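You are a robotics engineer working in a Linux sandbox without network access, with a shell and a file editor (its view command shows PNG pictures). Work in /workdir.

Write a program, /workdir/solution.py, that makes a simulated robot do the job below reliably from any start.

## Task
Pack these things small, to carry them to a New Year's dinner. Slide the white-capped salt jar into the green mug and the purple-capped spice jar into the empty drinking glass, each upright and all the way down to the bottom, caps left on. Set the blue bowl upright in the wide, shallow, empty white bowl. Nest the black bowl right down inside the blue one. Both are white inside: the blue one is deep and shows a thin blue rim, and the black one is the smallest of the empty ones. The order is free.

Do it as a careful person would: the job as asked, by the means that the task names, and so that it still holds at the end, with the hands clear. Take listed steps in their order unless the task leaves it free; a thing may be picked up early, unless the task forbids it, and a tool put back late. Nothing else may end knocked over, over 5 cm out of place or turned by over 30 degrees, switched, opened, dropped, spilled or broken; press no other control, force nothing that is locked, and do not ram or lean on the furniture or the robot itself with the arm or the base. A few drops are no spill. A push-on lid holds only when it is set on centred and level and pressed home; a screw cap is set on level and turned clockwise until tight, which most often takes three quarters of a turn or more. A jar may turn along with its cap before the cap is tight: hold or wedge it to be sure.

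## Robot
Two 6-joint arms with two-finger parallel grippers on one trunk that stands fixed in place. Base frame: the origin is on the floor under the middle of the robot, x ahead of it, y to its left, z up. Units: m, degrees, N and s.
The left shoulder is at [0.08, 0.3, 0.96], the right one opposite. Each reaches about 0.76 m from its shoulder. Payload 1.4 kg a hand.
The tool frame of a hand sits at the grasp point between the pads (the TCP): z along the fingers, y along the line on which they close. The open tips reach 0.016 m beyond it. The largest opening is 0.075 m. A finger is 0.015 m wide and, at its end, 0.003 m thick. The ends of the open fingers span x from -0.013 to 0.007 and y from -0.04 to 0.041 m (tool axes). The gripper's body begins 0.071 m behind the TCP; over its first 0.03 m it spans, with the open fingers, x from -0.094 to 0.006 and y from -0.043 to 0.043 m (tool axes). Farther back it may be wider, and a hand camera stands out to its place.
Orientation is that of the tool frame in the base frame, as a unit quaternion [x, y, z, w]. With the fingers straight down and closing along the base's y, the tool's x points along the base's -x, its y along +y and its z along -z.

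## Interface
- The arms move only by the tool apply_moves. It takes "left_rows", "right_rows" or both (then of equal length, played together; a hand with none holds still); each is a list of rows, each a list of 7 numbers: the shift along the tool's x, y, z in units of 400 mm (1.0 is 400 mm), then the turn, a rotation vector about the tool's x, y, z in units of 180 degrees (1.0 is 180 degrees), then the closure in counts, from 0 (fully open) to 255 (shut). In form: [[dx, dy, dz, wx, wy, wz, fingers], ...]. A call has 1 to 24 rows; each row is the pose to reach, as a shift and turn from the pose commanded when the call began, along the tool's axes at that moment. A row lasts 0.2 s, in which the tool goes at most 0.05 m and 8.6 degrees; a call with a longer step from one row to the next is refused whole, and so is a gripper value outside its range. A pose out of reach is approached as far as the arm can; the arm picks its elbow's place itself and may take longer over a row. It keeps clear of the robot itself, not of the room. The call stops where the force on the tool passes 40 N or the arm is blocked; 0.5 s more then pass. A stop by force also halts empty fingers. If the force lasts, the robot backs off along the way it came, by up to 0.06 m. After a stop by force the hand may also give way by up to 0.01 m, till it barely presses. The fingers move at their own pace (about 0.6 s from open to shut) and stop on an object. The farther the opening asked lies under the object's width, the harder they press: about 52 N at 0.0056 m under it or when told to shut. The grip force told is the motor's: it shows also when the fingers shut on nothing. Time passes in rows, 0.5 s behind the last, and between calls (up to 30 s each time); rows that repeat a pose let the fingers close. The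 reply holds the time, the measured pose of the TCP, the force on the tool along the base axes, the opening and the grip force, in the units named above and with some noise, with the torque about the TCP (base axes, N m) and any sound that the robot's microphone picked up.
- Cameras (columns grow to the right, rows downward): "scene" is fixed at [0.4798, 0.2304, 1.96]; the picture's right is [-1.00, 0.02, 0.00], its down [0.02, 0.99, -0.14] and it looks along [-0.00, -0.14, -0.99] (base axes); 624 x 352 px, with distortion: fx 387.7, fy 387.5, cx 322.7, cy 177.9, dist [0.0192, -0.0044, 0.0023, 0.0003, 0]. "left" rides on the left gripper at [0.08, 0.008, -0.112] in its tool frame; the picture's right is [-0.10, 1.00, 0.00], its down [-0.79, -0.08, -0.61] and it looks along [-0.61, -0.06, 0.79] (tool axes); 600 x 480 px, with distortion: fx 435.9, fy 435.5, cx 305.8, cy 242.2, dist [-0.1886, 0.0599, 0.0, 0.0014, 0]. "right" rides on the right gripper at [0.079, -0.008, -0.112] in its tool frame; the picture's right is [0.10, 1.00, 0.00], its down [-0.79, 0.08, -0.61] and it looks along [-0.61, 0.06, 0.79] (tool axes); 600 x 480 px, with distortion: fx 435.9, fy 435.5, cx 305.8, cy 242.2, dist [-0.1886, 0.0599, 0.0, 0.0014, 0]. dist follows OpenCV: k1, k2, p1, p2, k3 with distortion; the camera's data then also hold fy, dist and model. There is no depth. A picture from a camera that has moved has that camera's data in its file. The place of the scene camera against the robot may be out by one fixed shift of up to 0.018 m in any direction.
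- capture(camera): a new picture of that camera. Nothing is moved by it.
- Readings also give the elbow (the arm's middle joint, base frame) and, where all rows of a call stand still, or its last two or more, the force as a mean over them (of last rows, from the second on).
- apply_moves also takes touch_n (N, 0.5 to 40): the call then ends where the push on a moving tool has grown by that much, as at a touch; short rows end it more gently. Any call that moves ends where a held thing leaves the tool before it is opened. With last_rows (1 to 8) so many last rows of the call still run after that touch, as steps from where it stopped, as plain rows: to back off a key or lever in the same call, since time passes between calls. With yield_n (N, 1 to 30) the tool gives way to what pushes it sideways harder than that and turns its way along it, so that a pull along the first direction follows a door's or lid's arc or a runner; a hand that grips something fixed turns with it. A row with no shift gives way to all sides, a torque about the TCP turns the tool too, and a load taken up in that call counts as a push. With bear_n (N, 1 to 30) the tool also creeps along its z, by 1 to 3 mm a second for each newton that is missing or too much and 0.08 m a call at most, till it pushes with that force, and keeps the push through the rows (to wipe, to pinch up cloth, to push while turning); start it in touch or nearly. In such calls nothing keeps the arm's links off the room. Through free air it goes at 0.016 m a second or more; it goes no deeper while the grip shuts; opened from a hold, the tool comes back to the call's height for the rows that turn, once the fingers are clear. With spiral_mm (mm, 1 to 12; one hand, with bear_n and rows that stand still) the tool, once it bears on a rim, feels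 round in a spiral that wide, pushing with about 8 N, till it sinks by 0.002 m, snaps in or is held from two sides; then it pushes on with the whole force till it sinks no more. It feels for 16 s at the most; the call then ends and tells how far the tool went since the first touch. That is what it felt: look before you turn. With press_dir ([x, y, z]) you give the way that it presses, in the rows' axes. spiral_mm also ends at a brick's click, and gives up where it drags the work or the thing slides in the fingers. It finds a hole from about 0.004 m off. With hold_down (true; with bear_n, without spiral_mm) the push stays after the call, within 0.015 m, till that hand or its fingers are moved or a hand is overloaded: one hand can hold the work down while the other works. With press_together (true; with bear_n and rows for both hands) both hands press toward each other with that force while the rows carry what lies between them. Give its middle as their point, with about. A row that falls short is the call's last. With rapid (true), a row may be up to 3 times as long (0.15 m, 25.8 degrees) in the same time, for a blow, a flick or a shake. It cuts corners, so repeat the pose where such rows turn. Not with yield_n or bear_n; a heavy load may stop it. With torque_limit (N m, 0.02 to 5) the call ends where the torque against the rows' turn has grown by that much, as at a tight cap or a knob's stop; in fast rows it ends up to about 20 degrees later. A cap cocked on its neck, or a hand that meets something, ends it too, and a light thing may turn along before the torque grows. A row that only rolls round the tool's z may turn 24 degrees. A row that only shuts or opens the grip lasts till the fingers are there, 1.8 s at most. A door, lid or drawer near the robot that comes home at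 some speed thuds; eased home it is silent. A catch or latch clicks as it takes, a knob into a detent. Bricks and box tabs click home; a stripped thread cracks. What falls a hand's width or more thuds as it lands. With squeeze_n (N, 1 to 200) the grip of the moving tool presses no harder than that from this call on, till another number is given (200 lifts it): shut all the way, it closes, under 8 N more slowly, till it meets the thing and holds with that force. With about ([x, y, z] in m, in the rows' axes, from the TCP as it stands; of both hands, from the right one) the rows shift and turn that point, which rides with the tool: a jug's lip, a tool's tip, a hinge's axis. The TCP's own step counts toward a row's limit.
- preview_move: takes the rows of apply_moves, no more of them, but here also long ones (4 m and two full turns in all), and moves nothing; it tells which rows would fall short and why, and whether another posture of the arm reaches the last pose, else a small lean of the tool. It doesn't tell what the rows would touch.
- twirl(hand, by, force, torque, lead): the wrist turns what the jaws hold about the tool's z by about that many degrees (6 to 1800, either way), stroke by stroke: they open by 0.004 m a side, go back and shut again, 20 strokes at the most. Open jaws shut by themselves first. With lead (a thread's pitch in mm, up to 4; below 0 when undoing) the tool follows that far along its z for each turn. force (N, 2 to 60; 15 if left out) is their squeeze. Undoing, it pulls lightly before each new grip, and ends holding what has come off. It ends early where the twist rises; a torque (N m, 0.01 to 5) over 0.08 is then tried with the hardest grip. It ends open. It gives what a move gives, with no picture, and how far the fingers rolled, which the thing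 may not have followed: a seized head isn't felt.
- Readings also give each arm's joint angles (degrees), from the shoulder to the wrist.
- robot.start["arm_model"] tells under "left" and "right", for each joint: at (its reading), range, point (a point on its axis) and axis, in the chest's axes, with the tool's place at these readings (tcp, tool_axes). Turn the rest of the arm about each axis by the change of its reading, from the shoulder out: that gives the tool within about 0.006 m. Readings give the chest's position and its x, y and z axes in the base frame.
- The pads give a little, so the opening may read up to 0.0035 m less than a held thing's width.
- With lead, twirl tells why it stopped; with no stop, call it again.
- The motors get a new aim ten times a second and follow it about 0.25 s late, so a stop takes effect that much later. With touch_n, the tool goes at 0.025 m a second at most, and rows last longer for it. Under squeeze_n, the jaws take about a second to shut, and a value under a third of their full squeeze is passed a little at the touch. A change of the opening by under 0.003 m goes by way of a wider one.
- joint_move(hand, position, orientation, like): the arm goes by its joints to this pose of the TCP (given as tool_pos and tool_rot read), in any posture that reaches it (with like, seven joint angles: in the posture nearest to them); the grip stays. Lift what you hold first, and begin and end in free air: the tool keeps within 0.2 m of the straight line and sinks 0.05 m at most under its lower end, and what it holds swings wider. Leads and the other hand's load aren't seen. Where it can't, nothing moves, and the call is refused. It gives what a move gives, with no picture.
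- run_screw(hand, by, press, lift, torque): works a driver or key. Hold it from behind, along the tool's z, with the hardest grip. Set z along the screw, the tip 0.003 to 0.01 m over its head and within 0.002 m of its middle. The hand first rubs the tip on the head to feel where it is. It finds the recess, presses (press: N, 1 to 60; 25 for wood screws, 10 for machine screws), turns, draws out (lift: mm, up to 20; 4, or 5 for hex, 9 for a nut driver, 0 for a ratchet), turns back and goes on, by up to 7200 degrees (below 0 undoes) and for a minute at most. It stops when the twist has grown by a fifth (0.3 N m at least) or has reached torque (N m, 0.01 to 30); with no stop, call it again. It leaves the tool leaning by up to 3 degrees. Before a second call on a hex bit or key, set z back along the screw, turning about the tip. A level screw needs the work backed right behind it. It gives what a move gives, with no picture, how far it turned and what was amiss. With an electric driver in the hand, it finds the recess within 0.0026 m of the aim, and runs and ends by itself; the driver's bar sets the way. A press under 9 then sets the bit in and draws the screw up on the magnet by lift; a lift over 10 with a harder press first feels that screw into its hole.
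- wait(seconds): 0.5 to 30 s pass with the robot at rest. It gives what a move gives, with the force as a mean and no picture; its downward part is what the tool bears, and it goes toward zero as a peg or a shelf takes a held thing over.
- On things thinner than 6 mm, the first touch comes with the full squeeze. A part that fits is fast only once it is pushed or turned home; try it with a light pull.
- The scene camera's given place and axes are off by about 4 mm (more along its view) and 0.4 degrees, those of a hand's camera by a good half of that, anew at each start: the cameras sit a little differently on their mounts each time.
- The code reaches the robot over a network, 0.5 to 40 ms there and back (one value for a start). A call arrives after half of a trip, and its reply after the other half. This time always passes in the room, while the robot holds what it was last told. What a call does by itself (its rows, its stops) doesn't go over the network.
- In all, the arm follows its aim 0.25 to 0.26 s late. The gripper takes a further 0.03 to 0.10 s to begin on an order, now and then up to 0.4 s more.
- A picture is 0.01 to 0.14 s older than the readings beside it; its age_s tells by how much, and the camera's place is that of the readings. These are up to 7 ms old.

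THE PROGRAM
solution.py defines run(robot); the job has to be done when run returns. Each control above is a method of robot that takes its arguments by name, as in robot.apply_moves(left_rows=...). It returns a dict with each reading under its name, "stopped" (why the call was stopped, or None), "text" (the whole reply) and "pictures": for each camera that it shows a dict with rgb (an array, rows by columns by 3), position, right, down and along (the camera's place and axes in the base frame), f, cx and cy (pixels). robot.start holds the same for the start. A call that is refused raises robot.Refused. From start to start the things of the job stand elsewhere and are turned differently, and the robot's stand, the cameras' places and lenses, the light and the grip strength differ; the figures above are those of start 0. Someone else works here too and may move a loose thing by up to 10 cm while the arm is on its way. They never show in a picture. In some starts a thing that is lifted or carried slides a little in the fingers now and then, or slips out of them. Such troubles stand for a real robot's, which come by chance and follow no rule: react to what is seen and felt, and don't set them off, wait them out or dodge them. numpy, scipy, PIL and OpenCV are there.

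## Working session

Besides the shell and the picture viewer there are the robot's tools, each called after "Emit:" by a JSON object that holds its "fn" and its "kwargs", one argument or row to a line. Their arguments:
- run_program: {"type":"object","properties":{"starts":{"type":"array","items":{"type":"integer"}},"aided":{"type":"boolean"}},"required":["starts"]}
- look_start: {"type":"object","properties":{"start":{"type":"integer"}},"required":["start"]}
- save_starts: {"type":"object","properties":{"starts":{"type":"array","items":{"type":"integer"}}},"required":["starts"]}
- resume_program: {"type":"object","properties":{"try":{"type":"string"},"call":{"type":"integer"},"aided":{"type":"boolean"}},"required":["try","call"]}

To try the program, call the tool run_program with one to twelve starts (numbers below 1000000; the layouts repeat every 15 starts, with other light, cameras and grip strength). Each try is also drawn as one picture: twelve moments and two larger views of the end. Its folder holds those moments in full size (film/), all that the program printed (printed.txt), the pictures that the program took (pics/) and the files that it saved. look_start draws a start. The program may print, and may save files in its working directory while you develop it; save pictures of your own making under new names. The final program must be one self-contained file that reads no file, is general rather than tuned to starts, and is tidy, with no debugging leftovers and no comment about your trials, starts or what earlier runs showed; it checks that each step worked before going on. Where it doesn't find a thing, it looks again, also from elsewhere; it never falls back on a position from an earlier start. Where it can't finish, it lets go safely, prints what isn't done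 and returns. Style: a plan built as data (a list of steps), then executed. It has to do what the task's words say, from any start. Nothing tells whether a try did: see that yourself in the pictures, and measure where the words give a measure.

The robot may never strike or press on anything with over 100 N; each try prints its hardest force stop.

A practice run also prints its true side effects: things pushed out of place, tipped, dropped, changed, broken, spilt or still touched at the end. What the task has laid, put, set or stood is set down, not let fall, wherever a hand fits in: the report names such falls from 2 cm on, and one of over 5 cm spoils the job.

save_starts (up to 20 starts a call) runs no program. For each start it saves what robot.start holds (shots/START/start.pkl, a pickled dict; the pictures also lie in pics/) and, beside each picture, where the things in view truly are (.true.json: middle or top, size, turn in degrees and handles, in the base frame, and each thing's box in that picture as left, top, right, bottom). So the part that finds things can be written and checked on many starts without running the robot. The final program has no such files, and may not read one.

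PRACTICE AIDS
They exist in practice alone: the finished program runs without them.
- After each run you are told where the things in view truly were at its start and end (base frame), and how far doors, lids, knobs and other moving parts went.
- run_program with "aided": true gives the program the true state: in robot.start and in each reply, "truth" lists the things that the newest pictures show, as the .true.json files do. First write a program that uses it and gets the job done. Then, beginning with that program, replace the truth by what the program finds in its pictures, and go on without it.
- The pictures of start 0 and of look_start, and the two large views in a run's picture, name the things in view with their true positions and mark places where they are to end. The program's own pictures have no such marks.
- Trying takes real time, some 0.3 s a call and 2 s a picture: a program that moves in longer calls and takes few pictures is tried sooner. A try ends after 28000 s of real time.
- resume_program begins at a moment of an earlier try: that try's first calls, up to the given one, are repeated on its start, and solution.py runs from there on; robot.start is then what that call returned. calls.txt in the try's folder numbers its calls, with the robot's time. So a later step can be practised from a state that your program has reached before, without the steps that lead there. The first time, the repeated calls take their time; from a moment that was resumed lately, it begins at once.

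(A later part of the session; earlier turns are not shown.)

```bash
cd /workdir && cat src/p4_room.py && cat src/p5_plan.py
```

```text
# ---------------------------------------------------------------- the room

JOB_THINGS = ("white", "blue", "black", "mug", "glass", "salt", "spice")
GOALS = {"spice": "glass", "blue": "white", "black": "blue", "salt": "mug"}

# How uncertain the scene camera and a hand's errors are at first, and from one pose to the next.
SCENE_SPREAD = spread(.011, .011, .011, .008, .008, .008)
FIRST_ERRORS = spread(*[.035] * 6, *[.008] * 3, *[.002] * 3, *[.004] * 3)
LATER_ERRORS = spread(*[.003] * 6, *[.001] * 3, *[.0003] * 3, *[.001] * 3)
SINGLE_VIEW = spread(.0012, .0012, .0012, .003, .003, .003)
MOUNT_SPREAD = spread(.002, .002, .002, .003, .003, .003)

# How far a thing may be from where it was thought to be.
ON_COUNTER = spread(.02, .02, .0005, .002, .002, .001)
SETTLED = spread(.0015, .0015, .0005, .002, .002, .001)
IN_CONTAINER = spread(.01, .01, .001, .02, .02, .001)
# The same for a held thing, in tool axes.
IN_HAND = spread(.003, .001, .003, .04, .08, .03)

# A view with the hand that took it (None for the scene camera) and that hand's reading.
Shot = namedtuple("Shot", "view hand reading")


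def floor_of(container):
    return container.foot + container.shape.floor * UP


class Room:
    """The hands, the things on the counter, and the cameras that tell where they are."""

    def __init__(self, robot):
        self.robot = robot
        self.hands = [Hand(robot, side) for side in ("left", "right")]
        self.scene_pose = View(robot.start["pictures"]["scene"]).pose
        self.things = {}
        self.handle = None
        self.edge = None
        self.bowl_places = []
        self.lost = set()

    def shoot(self, hand=None):
        """A new picture from a hand's camera or the scene camera."""
        camera = hand.side if hand else "scene"
        view = View(self.robot.capture(camera=camera)["pictures"][camera])
        view.pose = view.guess = hand.pose.times(hand.mount) if hand else self.scene_pose
        for other in self.hands:
            other.cover(view, own=other is hand)
        view.solids = [thing for thing in self.things.values() if thing.name != "glass"]
        return Shot(view, hand, hand and hand.reading)

    def adjust(self, shots, scene_spread, error_spread, things, thing_spreads, reaches):
        """Fits the things, the scene camera's pose and the hands' errors to the shots."""
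        prior = block_diag(scene_spread, error_spread, error_spread)
        slopes = np.zeros((len(shots), 6, len(prior)))
        for slope, (view, hand, reading) in zip(slopes, shots):
            if hand:
                first = 6 + len(hand.errors) * self.hands.index(hand)
                slope[:, first:first + len(hand.errors)] = hand.error_slopes(reading)
                view.guess = hand.real(reading).times(hand.mount)
            else:
                slope[:, :6] = np.eye(6)
                view.guess = self.scene_pose
        slopes = np.vstack(slopes)
        views = [shot.view for shot in shots]
        own = block_diag(*[SINGLE_VIEW if shot.hand else STILL for shot in shots])
        view_spread = slopes @ prior @ slopes.T + own
        fit(views, view_spread, things, thing_spreads, reaches)
        twists = np.concatenate([view.guess.twist_to(view.pose) for view in views])
        change = prior @ slopes.T @ np.linalg.solve(view_spread, twists)
        self.scene_pose = self.scene_pose.twisted(change[:6])
        for hand, part in zip(self.hands, np.split(change[6:], 2)):
            hand.errors += part

    def find_things(self):
        """Finds the things in a scene picture; returns the names of those that are missing."""
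        self.things = {}
        view = self.shoot().view
        for name in JOB_THINGS + ("pepper",):
            near = self.things["salt"].foot if name == "pepper" and "salt" in self.things else None
            thing = find(view, name, self.things.values(), near)
            if thing:
                self.things[name] = thing
        things = list(self.things.values())
        fit([view], STILL, things, [ON_COUNTER] * len(things), (4, 3, 2))
        if "mug" in self.things:
            self.handle = handle_of(view, self.things["mug"])
        if things:
            self.edge = counter_edge(view, things)
        self.bowl_places = [copy(self.things[name]) for name in ("blue", "black") if name in self.things]
        return [name for name in JOB_THINGS if name not in self.things]

    def fit_mount(self, hand, views):
        """Finds how the hand's camera sits from the outline of its open fingers."""
        bare = [copy(view) for view in views]
        for view in bare:
            view.free, view.solids = np.ones_like(view.free), []
            view.pose = view.guess = hand.mount
        shared = np.kron(np.ones((len(bare),) * 2), MOUNT_SPREAD) + np.kron(np.eye(len(bare)), STILL)
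        fit(bare, shared, [Fingers()], [STILL], (14, 8, 4, 3))
        hand.mount = bare[0].pose

    def calibrate(self, shots):
        """Finds the errors of arms and scene camera from shots of the things as they stand."""
        scene = self.shoot()
        moved = self.track(scene.view)
        things = [self.things[name] for name in JOB_THINGS if name not in moved]
        shots = [scene] + shots
        for hand in self.hands:
            self.fit_mount(hand, [shot.view for shot in shots if shot.hand is hand])
        for view, hand, reading in shots:
            if hand:
                view.guess = hand.real(reading).times(hand.mount)
                aim_roughly(view, things)
                fit([view], spread(.015, .015, .015, .06, .06, .06), things, [STILL] * len(things), (12, 8, 6, 4))
        for reaches in ((6, 4, 3), (3, 2, 2)):
            self.adjust(shots, SCENE_SPREAD, FIRST_ERRORS, things, [ON_COUNTER] * len(things), reaches)
        rest = [thing for thing in self.things.values() if thing not in things]
        scene.view.guess = scene.view.pose
        fit([scene.view], STILL, rest, [ON_COUNTER] * len(rest), (8, 5, 3, 2))
        self.handle = handle_of(scene.view, self.things["mug"])
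        self.edge = counter_edge(scene.view, list(self.things.values()))

    def loose_things(self):
        held = [hand.held for hand in self.hands]
        return [thing for thing in self.things.values() if thing not in held]

    def container_of(self, thing):
        """The innermost other thing whose hollow holds this one's foot."""
        around = [other for other in self.loose_things() if not other.is_jar and other.radius > thing.radius
                  and other.distance(thing.foot + 0.002 * UP) < 0 and other.name not in self.lost]
        return min(around, key=lambda other: other.radius, default=None)

    def places_to_try(self, view, thing):
        """Feet at which a thing that has moved may be, with their spreads."""
        yield thing.foot, IN_CONTAINER if self.container_of(thing) else ON_COUNTER
        if thing.name in GOALS:
            yield floor_of(self.things[GOALS[thing.name]]), IN_CONTAINER
        others = [other for other in self.loose_things() if other is not thing and other.name not in self.lost
                  and self.container_of(other) is not thing]
        found = find(view, thing.name, others, thing.foot)
        if found:
            yield found.foot, ON_COUNTER

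    def track(self, view):
        """Follows the things in a scene view; returns the names of those that have moved or are lost."""
        moved = set()
        for thing in self.loose_things():
            support = view.support(thing)
            if thing.name not in self.lost and (support.confirms or support.shown < 14):
                continue
            for foot, foot_spread in self.places_to_try(view, thing):
                trial = Thing.standing(thing.name, foot)
                fit([view], STILL, [trial], [foot_spread], (5, 3, 2))
                if view.support(trial).confirms:
                    if np.linalg.norm(trial.foot - thing.foot) > 0.004:
                        moved.add(thing.name)
                    thing.pose = trial.pose
                    self.lost.discard(thing.name)
                    break
            else:
                if support.denies:
                    self.lost.add(thing.name)
        if "mug" in moved:
            self.handle = handle_of(view, self.things["mug"])
        return moved | self.lost

    def look(self, hand=None):
        """Brings the things up to date from the scene camera, and with a hand's camera that hand too.

        Returns the names of the things that have moved or are lost.
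        """
        shots = [self.shoot()] + ([self.shoot(hand)] if hand else [])
        moved = self.track(shots[0].view)
        things = [thing for thing in self.loose_things() if thing.name not in self.lost]
        spreads = [IN_CONTAINER / 25 if self.container_of(thing) else SETTLED for thing in things]
        if hand and hand.held:
            pose = hand.pose
            motions = np.hstack([slide(pose.R.T), swing(hand.held.foot, pose.p, pose.R.T)])
            things.append(hand.held)
            spreads.append(motions @ IN_HAND @ motions.T)
        self.adjust(shots, STILL, LATER_ERRORS, things, spreads, (10, 6, 4, 3) if hand else (3, 2))
        if hand and hand.held:
            hand.grip = hand.pose.inverse().times(hand.held.pose)
        self.shots = shots
        return moved

    def obstacles(self):
        return list(self.things.values()) + ([self.handle] if self.handle else [])

    def clearance(self, points, radii, leave_out):
        """The least gap, over the last axis but one, between balls and the counter or a thing."""
        above, before = points[..., 2] - COUNTER, self.edge - points[..., 0]
        gaps = np.where((above > 0) & (before > 0), np.hypot(above, before), np.maximum(above, before)) - radii
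        for thing in self.obstacles():
            if thing.name not in leave_out:
                reach = np.hypot(thing.radius, thing.height / 2) + radii + 0.05
                near = np.linalg.norm(points - (thing.foot + thing.top) / 2, axis=-1) < reach
                gaps[near] = np.minimum(gaps[near], thing.distance(points[near]) - (radii + 0 * gaps)[near])
        return np.minimum(gaps.min(-1), 0.05)

    def hand_clearance(self, hand, poses, opening, absent=(), touched=()):
        """The hand's least gap at each pose; its fingers may come near what is touched."""
        fingers = np.vstack([finger_points(opening, side, 0.025) for side in (1, -1)])
        return np.minimum(self.clearance(*hand.balls(poses), absent),
                          self.clearance(poses.to_base(fingers), 0.0, (*absent, *touched)))

    def free_spots(self, thing):
        """Places for the thing on the counter where a bowl once stood and nothing stands now."""
        spots = []
        for bowl in self.bowl_places:
            for ahead in np.arange(self.edge + thing.shape.outline[0][0] + 0.025, bowl.foot[0] + 0.06, 0.045):
                for aside in (-0.045, 0.0, 0.045):
                    spot = np.array([ahead, bowl.foot[1] + aside, COUNTER])
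                    skin = spot + thing.skin() + 0.05 * UP * (thing.skin()[:, 2:] == 0)
                    if (np.linalg.norm(spot - bowl.foot) < bowl.radius + 0.01
                            and self.clearance(skin, 0.0, [thing.name]) > 0.02):
                        spots.append(spot)
        return spots

    @contextmanager
    def supposing(self, things):
        """Has the room hold these things for a while in place of the real ones."""
        real = self.things
        self.things = {**real, **{thing.name: thing for thing in things}}
        try:
            yield
        finally:
            self.things = real


# ---------------------------------------------------------------- planning

def route(room, hand, goal, gap):
    """A path by the joints to the goal, arched as high as it takes to keep the gap."""
    start, end = (hand.chain.joints(hand.on_chain(pose))[0] for pose in (hand.pose, goal))
    shares = np.linspace(0, 1, int(np.abs(end - start).max() / 0.03) + 21)
    absent = [hand.held.name] if hand.held else []
    options = []
    for arch in np.radians([0, 4, 8, 13, 19, 26]):
        for steep in (2.5, 6):
            rise = np.minimum(steep * np.minimum(shares, 1 - shares), 1)
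            onward = shares if steep < 3 else np.clip(1.2 * shares - 0.1, 0, 1)
            angles = start + onward[:, None] * (end - start)
            angles[:, 1] -= arch * np.sin(rise * np.pi / 2)
            path = hand.real(hand.chain.place(angles - hand.errors[:6])[0])
            gaps = room.hand_clearance(hand, path, hand.opening, absent)
            if hand.held:
                gaps = np.minimum(gaps, room.clearance(path.times(hand.grip).to_base(hand.held.skin()), 0.0, absent))
            from_start, to_end = (np.linalg.norm(path.p - path.p[index], axis=1) for index in (0, -1))
            allowed = np.minimum(gaps[0] + 0.2 * from_start, gaps[-1] + 0.2 * to_end) - 0.002
            lack = np.max(np.minimum(gap, allowed) - gaps)
            if lack <= 0:
                return path
            options.append((lack, path))
    lack, path = min(options, key=lambda option: option[0])
    if lack > gap / 2:
        raise Trouble(f"the {hand.side} arm finds no clear way")
    return path


def viewpoint(room, hand, point, pitch, roll, swerve):
    """A pose from which the hand's camera sees the point past its fingers, or None."""
    sight = unit(np.array([-0.25, 0.0, 1.0]))
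    for extra in np.radians([0, 5, 10, 15]):
        for distance in (0.33, 0.38, 0.29):
            R = tool_axes(hand.bearing(point) + swerve, pitch + extra, roll)
            pose = Pose(point - R @ (distance * sight + hand.mount.p), R)
            if hand.spare(pose) > 0.012 and room.hand_clearance(hand, pose, FULL_OPENING) > 0.04:
                return pose
    return None


# How far the fingers reach down a bowl's wall, or their front edges down a cap.
GRIP_DEPTH = {"blue": 0.028, "black": 0.021, "salt": 0.011, "spice": 0.013}
# Pairs of leans in degrees, at the top and at the bottom of a way down. They lengthen the reach.
JAR_LEANS = [(0, 0), (4, 0), (8, 0), (12, 0), (12, 2), (14, 4)]
BOWL_LEANS = [(0, 0), (10, 0), (20, 0), (30, 0)]
ENOUGH = 0.008
PLENTY = 0.025

# A way is a row of tool poses from above down to where a thing rests.
Way = namedtuple("Way", "merit poses")
# A move takes a thing by a hold, which is the tool's pose in the thing's axes, to a foot point.
Move = namedtuple("Move", "merit hand hold foot container")


def holds(thing):
    """All holds on a thing: a jar by its cap at any pitch, a bowl by its rim at a few slants."""
    depth = GRIP_DEPTH[thing.name]
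    if thing.is_jar:
        R = tool_axes(0.0, np.radians(np.arange(36, 92, 3)))
        return Pose((thing.height - depth) * UP - R @ [0.007, 0, 0.008], R)
    radii, heights = np.array(thing.shape.outline).T
    slope = np.arctan2(thing.radius - np.interp(thing.height - depth, heights, radii), depth)
    down_wall = tool_axes(0.0, slope)[:, 2]
    slants = np.radians([0, 22, 45] * 2)
    R = tool_axes(0.0, slope, np.radians([90] * 3 + [-90] * 3)) @ turn(-slants[:, None] * [0, 1, 0])
    mid_finger = np.radians(22.5)
    pads = [0.001, 0, 0.016] - (depth / 2 / np.cos(slants - mid_finger))[:, None] * [
        np.sin(mid_finger), 0, np.cos(mid_finger)]
    on_wall = [0.002 - thing.radius, 0, thing.height] + depth / 2 * down_wall
    return Pose(on_wall - (R @ pads[..., None])[..., 0], R)


def release_opening(thing):
    """An opening that just frees the thing."""
    return 2 * thing.radius + 0.005 if thing.is_jar else 0.014


def hang(thing, hold, container):
    """How far above a container's floor the fingers have to stop, to stay off its rim."""
    if not (container and thing.is_jar):
        return 0.0
    points = hold.to_base(finger_points(release_opening(thing), 1, 0.002))
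    over_rim = np.hypot(points[..., 0], points[..., 1]) > container.radius - 0.006
    below = container.height - container.shape.floor + 0.002 - points[..., 2]
    return np.max(below * over_rim)


def way_down(room, hand, thing, hold, foot, container=None, picking=False):
    """The best way for a hand to come down, with this hold, to a thing that rests at foot."""
    depth = container.height - container.shape.floor if container else 0.0
    low = hang(thing, hold, container)
    rises = np.linspace(depth + 0.025 if container else 0.05, low, 4)
    leans = np.radians(JAR_LEANS if thing.is_jar else BOWL_LEANS)
    swerves = np.radians(np.arange(-180, 180, 7.5))
    bearing = hand.bearing(foot)
    lean = np.linspace(leans[:, 0], leans[:, 1], len(rises), axis=-1)
    tipping = turn(-lean.reshape(-1, 1) * level(bearing + np.pi / 2)).reshape(*lean.shape, 3, 3)
    pivots = np.maximum(depth - rises, 0)[:, None] / 2 * UP
    feet = foot + rises[:, None] * UP + pivots - (tipping @ pivots[..., None])[..., 0]
    spun = turn((bearing + swerves - heading_of(hold.R[:, 2]))[:, None] * UP)[:, None, None]
    poses = Pose(feet, tipping @ spun).times(hold)
    poses = Pose(poses.p.reshape(-1, len(rises), 3), poses.R.reshape(-1, len(rises), 3, 3))
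    cost = (0.001 * np.abs(swerves)[:, None] + leans @ [0.012, 0.04]).ravel() + 0.03 * low
    merit = np.minimum(hand.spare(poses).min(1), PLENTY)
    usable = merit > 0
    if usable.any():
        opening = FULL_OPENING if picking else release_opening(thing)
        own = [thing.name]
        gaps = room.hand_clearance(hand, poses.at(usable), opening, [] if picking else own,
                                   own + ([container.name, "handle", "white"] if container else []))
        merit[usable] = np.minimum(merit[usable], gaps.min(1))
    best = np.argmax(np.where(merit < ENOUGH, merit - 1, merit - cost))
    return Way(merit[best] if merit[best] < ENOUGH else max(merit[best] - cost[best], ENOUGH), poses.at(best))


def merits(room, thing, foot, container=None, picking=False):
    """The merit of the best way down to foot, for each hand and each hold."""
    every = holds(thing)
    return np.array([[way_down(room, hand, thing, every.at(index), foot, container, picking).merit
                      for index in range(len(every.p))] for hand in room.hands])


def best_move(room, thing, picks, places, foot, container):
    merit = np.minimum(picks, places)
    hand, index = np.unravel_index(np.argmax(merit + 0.05 * (picks + places)), merit.shape)
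    return Move(merit[hand, index], room.hands[hand], holds(thing).at(index), foot, container)


def next_move(room, thing, container):
    """The move that brings a thing into its container, or else to a spot from which one does."""
    picks = merits(room, thing, thing.foot, picking=True)
    places = merits(room, thing, floor_of(container), container)
    move = best_move(room, thing, picks, places, floor_of(container), container)
    if move.merit >= ENOUGH + 0.002 or min(picks.max(), places.max()) < ENOUGH:
        return move
    for spot in room.free_spots(thing):
        first = best_move(room, thing, picks, merits(room, thing, spot), spot, None)
        if first.merit > move.merit:
            moved = Thing.standing(thing.name, spot)
            with room.supposing([moved]):
                second = np.minimum(merits(room, moved, spot, picking=True), places).max()
            relay = first._replace(merit=min(first.merit, second))
            move = max(move, relay, key=lambda option: option.merit + 0.003 * bool(option.container))
    return move
```

```bash
cd /workdir && cat src/p6_job.py && cat dev/build.py dev/harness.py dev/hooks.py && ls dev runs
```

```text
# ------------------------------------------------------------------ skills

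def rise(hand):
    """Brings a hand up from in front of the counter, keeping back from its edge."""
    back = hand.pose.shifted([-0.03, 0, 0.02])
    hand.follow(straight([hand.pose, back, back.shifted(0.115 * UP)]))
    place = np.array([0.33, hand.pose.p[1], 1.16])
    by_joints(hand, Pose(place, tool_axes(hand.bearing(place), np.radians(32))))


def by_joints(hand, goal):
    start, end = (hand.chain.joints(pose)[0] for pose in (hand.reading, hand.reading_at(goal)))
    hand.follow(hand.real(hand.chain.place(np.linspace(start, end, 30))[0]), 0.2)


def parking(hand):
    """A pose beside the counter's working area, out of the scene camera's way."""
    return Pose(np.array([0.22, 0.46 * hand.outward, 1.16]), tool_axes(hand.outward * np.pi / 4, np.pi / 4))


def park(room, hand):
    if np.linalg.norm(hand.pose.p - parking(hand).p) > 0.03:
        hand.follow(route(room, hand, parking(hand), 0.035), 0.2)


# What each hand looks at to find its errors, with pitch, roll and swerve in degrees.
SURVEY = [("own bowl", 25, 0, 0), ("white", 30, 80, 0), ("own jar", 50, 0, 20),
          ("mug", 55, 0, -20), ("white", 30, -80, 0), ("white", 40, 0, 0)]


def survey(room):
    """Takes pictures of the things with both hands."""
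    shots = []
    for hand in room.hands:
        def nearest(*names):
            return min((room.things[name] for name in names),
                       key=lambda thing: np.linalg.norm(thing.foot - hand.chain.base))

        targets = {**room.things, "own bowl": nearest("blue", "black"), "own jar": nearest("salt", "spice")}
        for name, pitch, roll, swerve in SURVEY:
            point = (targets[name].foot + targets[name].top) / 2
            pose = viewpoint(room, hand, point, *np.radians([pitch, hand.outward * roll, hand.outward * swerve]))
            if pose:
                hand.follow(route(room, hand, pose, 0.035), 0.2)
                hand.play(np.zeros((2, 6)))
                shots.append(room.shoot(hand))
        park(room, hand)
    return shots


def get_ready(room):
    for hand in room.hands:
        rise(hand)
        by_joints(hand, parking(hand))
    room.find_things()
    shots = survey(room)
    room.calibrate(shots)


def pick(room, hand, thing, hold):
    """Takes hold of a thing and lifts it a little."""
    way = way_down(room, hand, thing, hold, thing.foot, picking=True).poses
    planned = thing.foot
    hand.follow(route(room, hand, way.at(0), 0.02))
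    if thing.name in room.look(hand):
        raise Trouble(f"the {thing.shape.label} has moved")
    above = way.shifted(thing.foot - planned)
    hand.settle(above.at(0), 0.004)
    hand.follow(straight([hand.pose, above.at(1), above.at(2)]), 0.06)
    if thing.name in room.look(hand):
        raise Trouble(f"the {thing.shape.label} has moved")
    way = way.shifted(thing.foot - planned)
    hand.settle(way.at(3).shifted(0.006 * UP), 0.004)
    hand.settle(way.at(3))
    hand.set_opening(0.0, squeeze_n=50)
    hand.held, hand.grip = thing, hold.inverse()
    room.look(hand)
    hand.follow(straight([hand.pose] + [way.at(stage) for stage in (2, 1, 0)]), 0.05)
    room.look(hand)


def place(room, hand, spot, container):
    """Sets the held thing down in a container, or else on a spot, and draws the hand away."""
    thing = hand.held

    def planned():
        foot = floor_of(container) if container else spot
        return way_down(room, hand, thing, hand.grip.inverse(), foot, container).poses

    hand.follow(route(room, hand, planned().at(0), 0.025), 0.12)
    room.look(hand)
    way = planned()
    hand.settle(way.at(0), 0.002)
    room.look(hand)
    way = planned()
    for stage in (1, 2):
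        hand.line(way.at(stage), 0.04)
    room.look(hand)
    way = planned()
    hand.settle(way.at(3).shifted(0.008 * UP), 0.003)
    if hang(thing, hand.grip.inverse(), container) > 0:
        hand.settle(way.at(3))
    else:
        hand.bear_down(2, 2)
    room.look(hand)
    hand.held = None
    hand.set_opening(release_opening(thing))
    thing.pose = Pose(floor_of(container) if container else spot, np.eye(3))
    out = hand.pose.shifted(0.025 * UP if thing.is_jar else -0.04 * hand.pose.R[:, 2])
    hand.follow(straight([hand.pose, out]), 0.04)
    hand.set_opening(FULL_OPENING)
    room.look(hand)
    park(room, hand)
    room.look()


def run(robot):
    room = Room(robot)
    get_ready(room)
    for name, goal in GOALS.items():
        for attempt in range(4):
            thing, container = room.things[name], room.things[goal]
            if name in room.lost:
                break
            move = next_move(room, thing, container)
            if move.merit < ENOUGH:
                print("no way for", name)
                break
            try:
                pick(room, move.hand, thing, move.hold)
                place(room, move.hand, move.foot, move.container)
            except Trouble as trouble:
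                print(name, str(trouble)[:150])
                if move.hand.held:
                    if move.hand.opening > 0.001:
                        return
                    room.lost.add(name)
                move.hand.held = None
                move.hand.set_opening(FULL_OPENING)
                park(room, move.hand)
                room.look()
                continue
            if move.container:
                break
import glob,sys
s=''.join(open(f).read() for f in sorted(glob.glob('/workdir/src/p*.py')))
for a in sys.argv[1:]:
    if a.endswith('.py'): s+='\n'+open('/workdir/dev/'+a).read()
if 'final' not in sys.argv: s+=open('/workdir/dev/harness.py').read().replace("exec(open('/workdir/dev/hooks.py').read())",open('/workdir/dev/hooks.py').read())
open('/workdir/solution.py','w').write(s); print(len(s.splitlines()),'lines')


# ======================= dev harness (not part of the final program) =======================
import pickle as _pk, time as _tm, traceback as _tb, sys as _sys
_dbgf = open('debug.txt', 'w')
np.set_printoptions(linewidth=220, suppress=True, precision=2)
def dbg(*a): print(*a, file=_dbgf, flush=True)
class _Tap:
    def __init__(s, robot):
        s.r = robot; s.start = robot.start; s.Refused = robot.Refused; s.log = []; s.truth = {}
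        s.see(robot.start)
    def see(s, d):
        for t in d.get('truth') or []: s.truth[t['name']] = t
    def __getattr__(s, name):
        f = getattr(s.r, name)
        def call(**kw):
            d = f(**kw); s.log.append((name, kw, {**d, 'pictures': {k: {**p, 'rgb': None} for k, p in (d.get('pictures') or {}).items()}})); s.see(d)
            if name == 'apply_moves':
                a = 'left' if 'left_rows' in kw else 'right'; r = kw[a + '_rows']
                dbg(f"  #{len(s.log)} {a[0]} n{len(r)} t{d['clock']:.0f} d{np.array(r[-1][:3])*400} p{np.array(d[a+'_tool_pos'])*1e3} F{d[a+'_contact_force']} w{d[a+'_grip_width']*1e3:.1f} g{d[a+'_gripper_force']}",
                    {k: v for k, v in kw.items() if 'rows' not in k and k != 'press_dir'} or '', d['stopped'] or '', d.get('heard') or '')
            else: dbg(f'  #{len(s.log)}', name, kw)
            return d
        return call
exec(open('/workdir/dev/hooks.py').read())
_run = run
def run(robot):
    global TAP
    TAP = _Tap(robot); t = _tm.process_time()
    try: _run(TAP)
    except Exception: dbg(_tb.format_exc()); print('CRASH', _tb.format_exc()[-400:])
    finally:
        dbg('cpu', _tm.process_time() - t)
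        if type(robot).__name__ not in ('Fake', 'Replay'): _pk.dump({'start': robot.start, 'log': TAP.log}, open('log.pkl', 'wb'))
def _true():
    T=TAP.truth; o={}
    for n,k in(('noodle bowl','blue'),('pasta bowl','white'),('cereal bowl','black'),('tumbler','glass'),('coarse salt jar','salt'),('garlic powder jar','spice'),('mug','mug')):
        if n in T:
            c=np.array(T[n]['centre'],float)
            if k=='mug': c-=0.018*level(np.radians(T[n]['yaw']))
            o[k]=(c,T[n]['tilt'])
    return o
_MID=dict(blue=.0425,white=.0225,black=.034,glass=.046,salt=.04,spice=.043,mug=.0475)
def report(room,tag,names=None):
    T=_true()
    dbg(tag,' '.join(f"{k}{((t.foot+_MID[k]*t.axis-T[k][0])*1e3).round(1)}" + (f"tilt{np.degrees(t.tilt):.1f}/{T[k][1]}" if T[k][1] or t.tilt>0.01 else '') for k,t in room.things.items() if k in T and (not names or k in names)))
def wrap(owner,name,after=None,before=None):
    f=owner[name] if isinstance(owner,dict) else getattr(owner,name)
    def g(*a,**k):
        if before: before(*a,**k)
        r=f(*a,**k)
        if after: after(r,*a,**k)
        return r
    if isinstance(owner,dict): owner[name]=g
    else: setattr(owner,name,g)
def _cal(r,room,shots):
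    report(room,'calibrated')
    for h in room.hands: dbg(h.side,'joints',np.degrees(h.errors[:6]),'base',h.errors[6:9]*1e3,'tip',h.errors[9:12]*1e3,np.degrees(h.errors[12:]),'mount',h.mount.p*1e3)
    for v,h,rd in shots:
        tw=(h.real(rd).times(h.mount) if h else room.scene_pose).twist_to(v.pose)
        dbg(' ',h.side[0] if h else 's',tw[:3]*1e3,np.degrees(tw[3:]),' '.join(f'{k[:3]}{s.found}/{s.shown}' for k,t in room.things.items() for s in [v.support(t)] if s.shown))
wrap(Room,'calibrate',_cal)
wrap(Room,'find_things',lambda r,room:(report(room,'found'),dbg('missing',r,'edge',room.edge)))
def _before_look(room,hand=None):
    room._p0=hand.pose if hand else None; room._g0=hand.grip if hand and hand.held else None
def _look(r,room,hand=None):
    report(room,f'LOOK moved={r}')
    o=''
    if hand:
        tw=room._p0.twist_to(hand.pose); o+=f' hand corr {tw[:3]*1e3} {np.degrees(tw[3:])}'
        if room._g0: tw=room._g0.twist_to(hand.grip); o+=f' grip corr {tw[:3]*1e3} {np.degrees(tw[3:])}'
    dbg('   ',o,' || '.join(' '.join(f'{k[:3]}{s.found}/{s.shown}' for k,t in room.things.items() for s in [v.support(t)] if s.shown) for v,_,_ in room.shots))
    for v,h,_ in room.shots:
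        im=v.rgb.copy(); im[v.free==0]=im[v.free==0]*0.7+[50,0,0]; sc=1 if h else 2
        im=cv2.resize(im.clip(0,255).astype(np.uint8),None,fx=sc,fy=sc,interpolation=cv2.INTER_CUBIC)
        for t in room.things.values():
            for e in t.samples(v):
                px,n=v.edge_pixels(e); of,f=v.edge_offsets(e.cue,px,n,3); f&=np.abs(of)<1.3
                for p,ok in zip(px[v.shows(px)],f[v.shows(px)]): cv2.circle(im,tuple(((p+.5)*sc-.5).round().astype(int).tolist()),1,(0,255,0) if ok else (255,0,0),-1)
        if not h:
            c=((v.project(np.mean([t.foot for t in room.things.values()],0))+.5)*sc).astype(int); im=cv2.getRectSubPix(im,(600,480),tuple(map(float,c)))
        cv2.imwrite(f"look{len(TAP.log):03d}{'h' if h else 's'}.jpg",im[...,::-1],[1,88])
wrap(Room,'look',_look,_before_look)
wrap(Hand,'settle',lambda r,h,goal,*a:dbg('    settled',(h.pose.twist_to(goal)[:3]*1e3).round(1),np.degrees(h.pose.twist_to(goal)[3:]).round(1)))
wrap(globals(),'next_move',lambda m,room,t,c:dbg('MOVE',t.name,m.hand.side,'merit',round(m.merit*1e3),'pitch',np.degrees(np.arccos(-m.hold.R[2,2])).round(),m.container and m.container.name,m.foot))
for _n in('pick','place'): wrap(globals(),_n,before=lambda *a,_n=_n:dbg('==',_n))
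dev:
build.py
cal1.py
cal2.py
cases.py
common.py
e1.py
e2.py
e3.py
fake.py
fake2.py
feas.py
feas2.py
fing.py
harness.py
hooks.py
kin.py
mont.py
mv0.py
prof.py
replay.py
t_det.py
t_edge.py
t_fing.py
t_held.py
t_plan.py
t_play.py
t_track.py
t_truth.py
vis0.py
x1.py

runs:
002_start0
003_start0
003_start2
004_start0
004_start2
005_start0
006_start0
006_start14
006_start3
006_start5
006_start7
006_start8
007_start2
008_start1
008_start2
008_start4
009_start2
```

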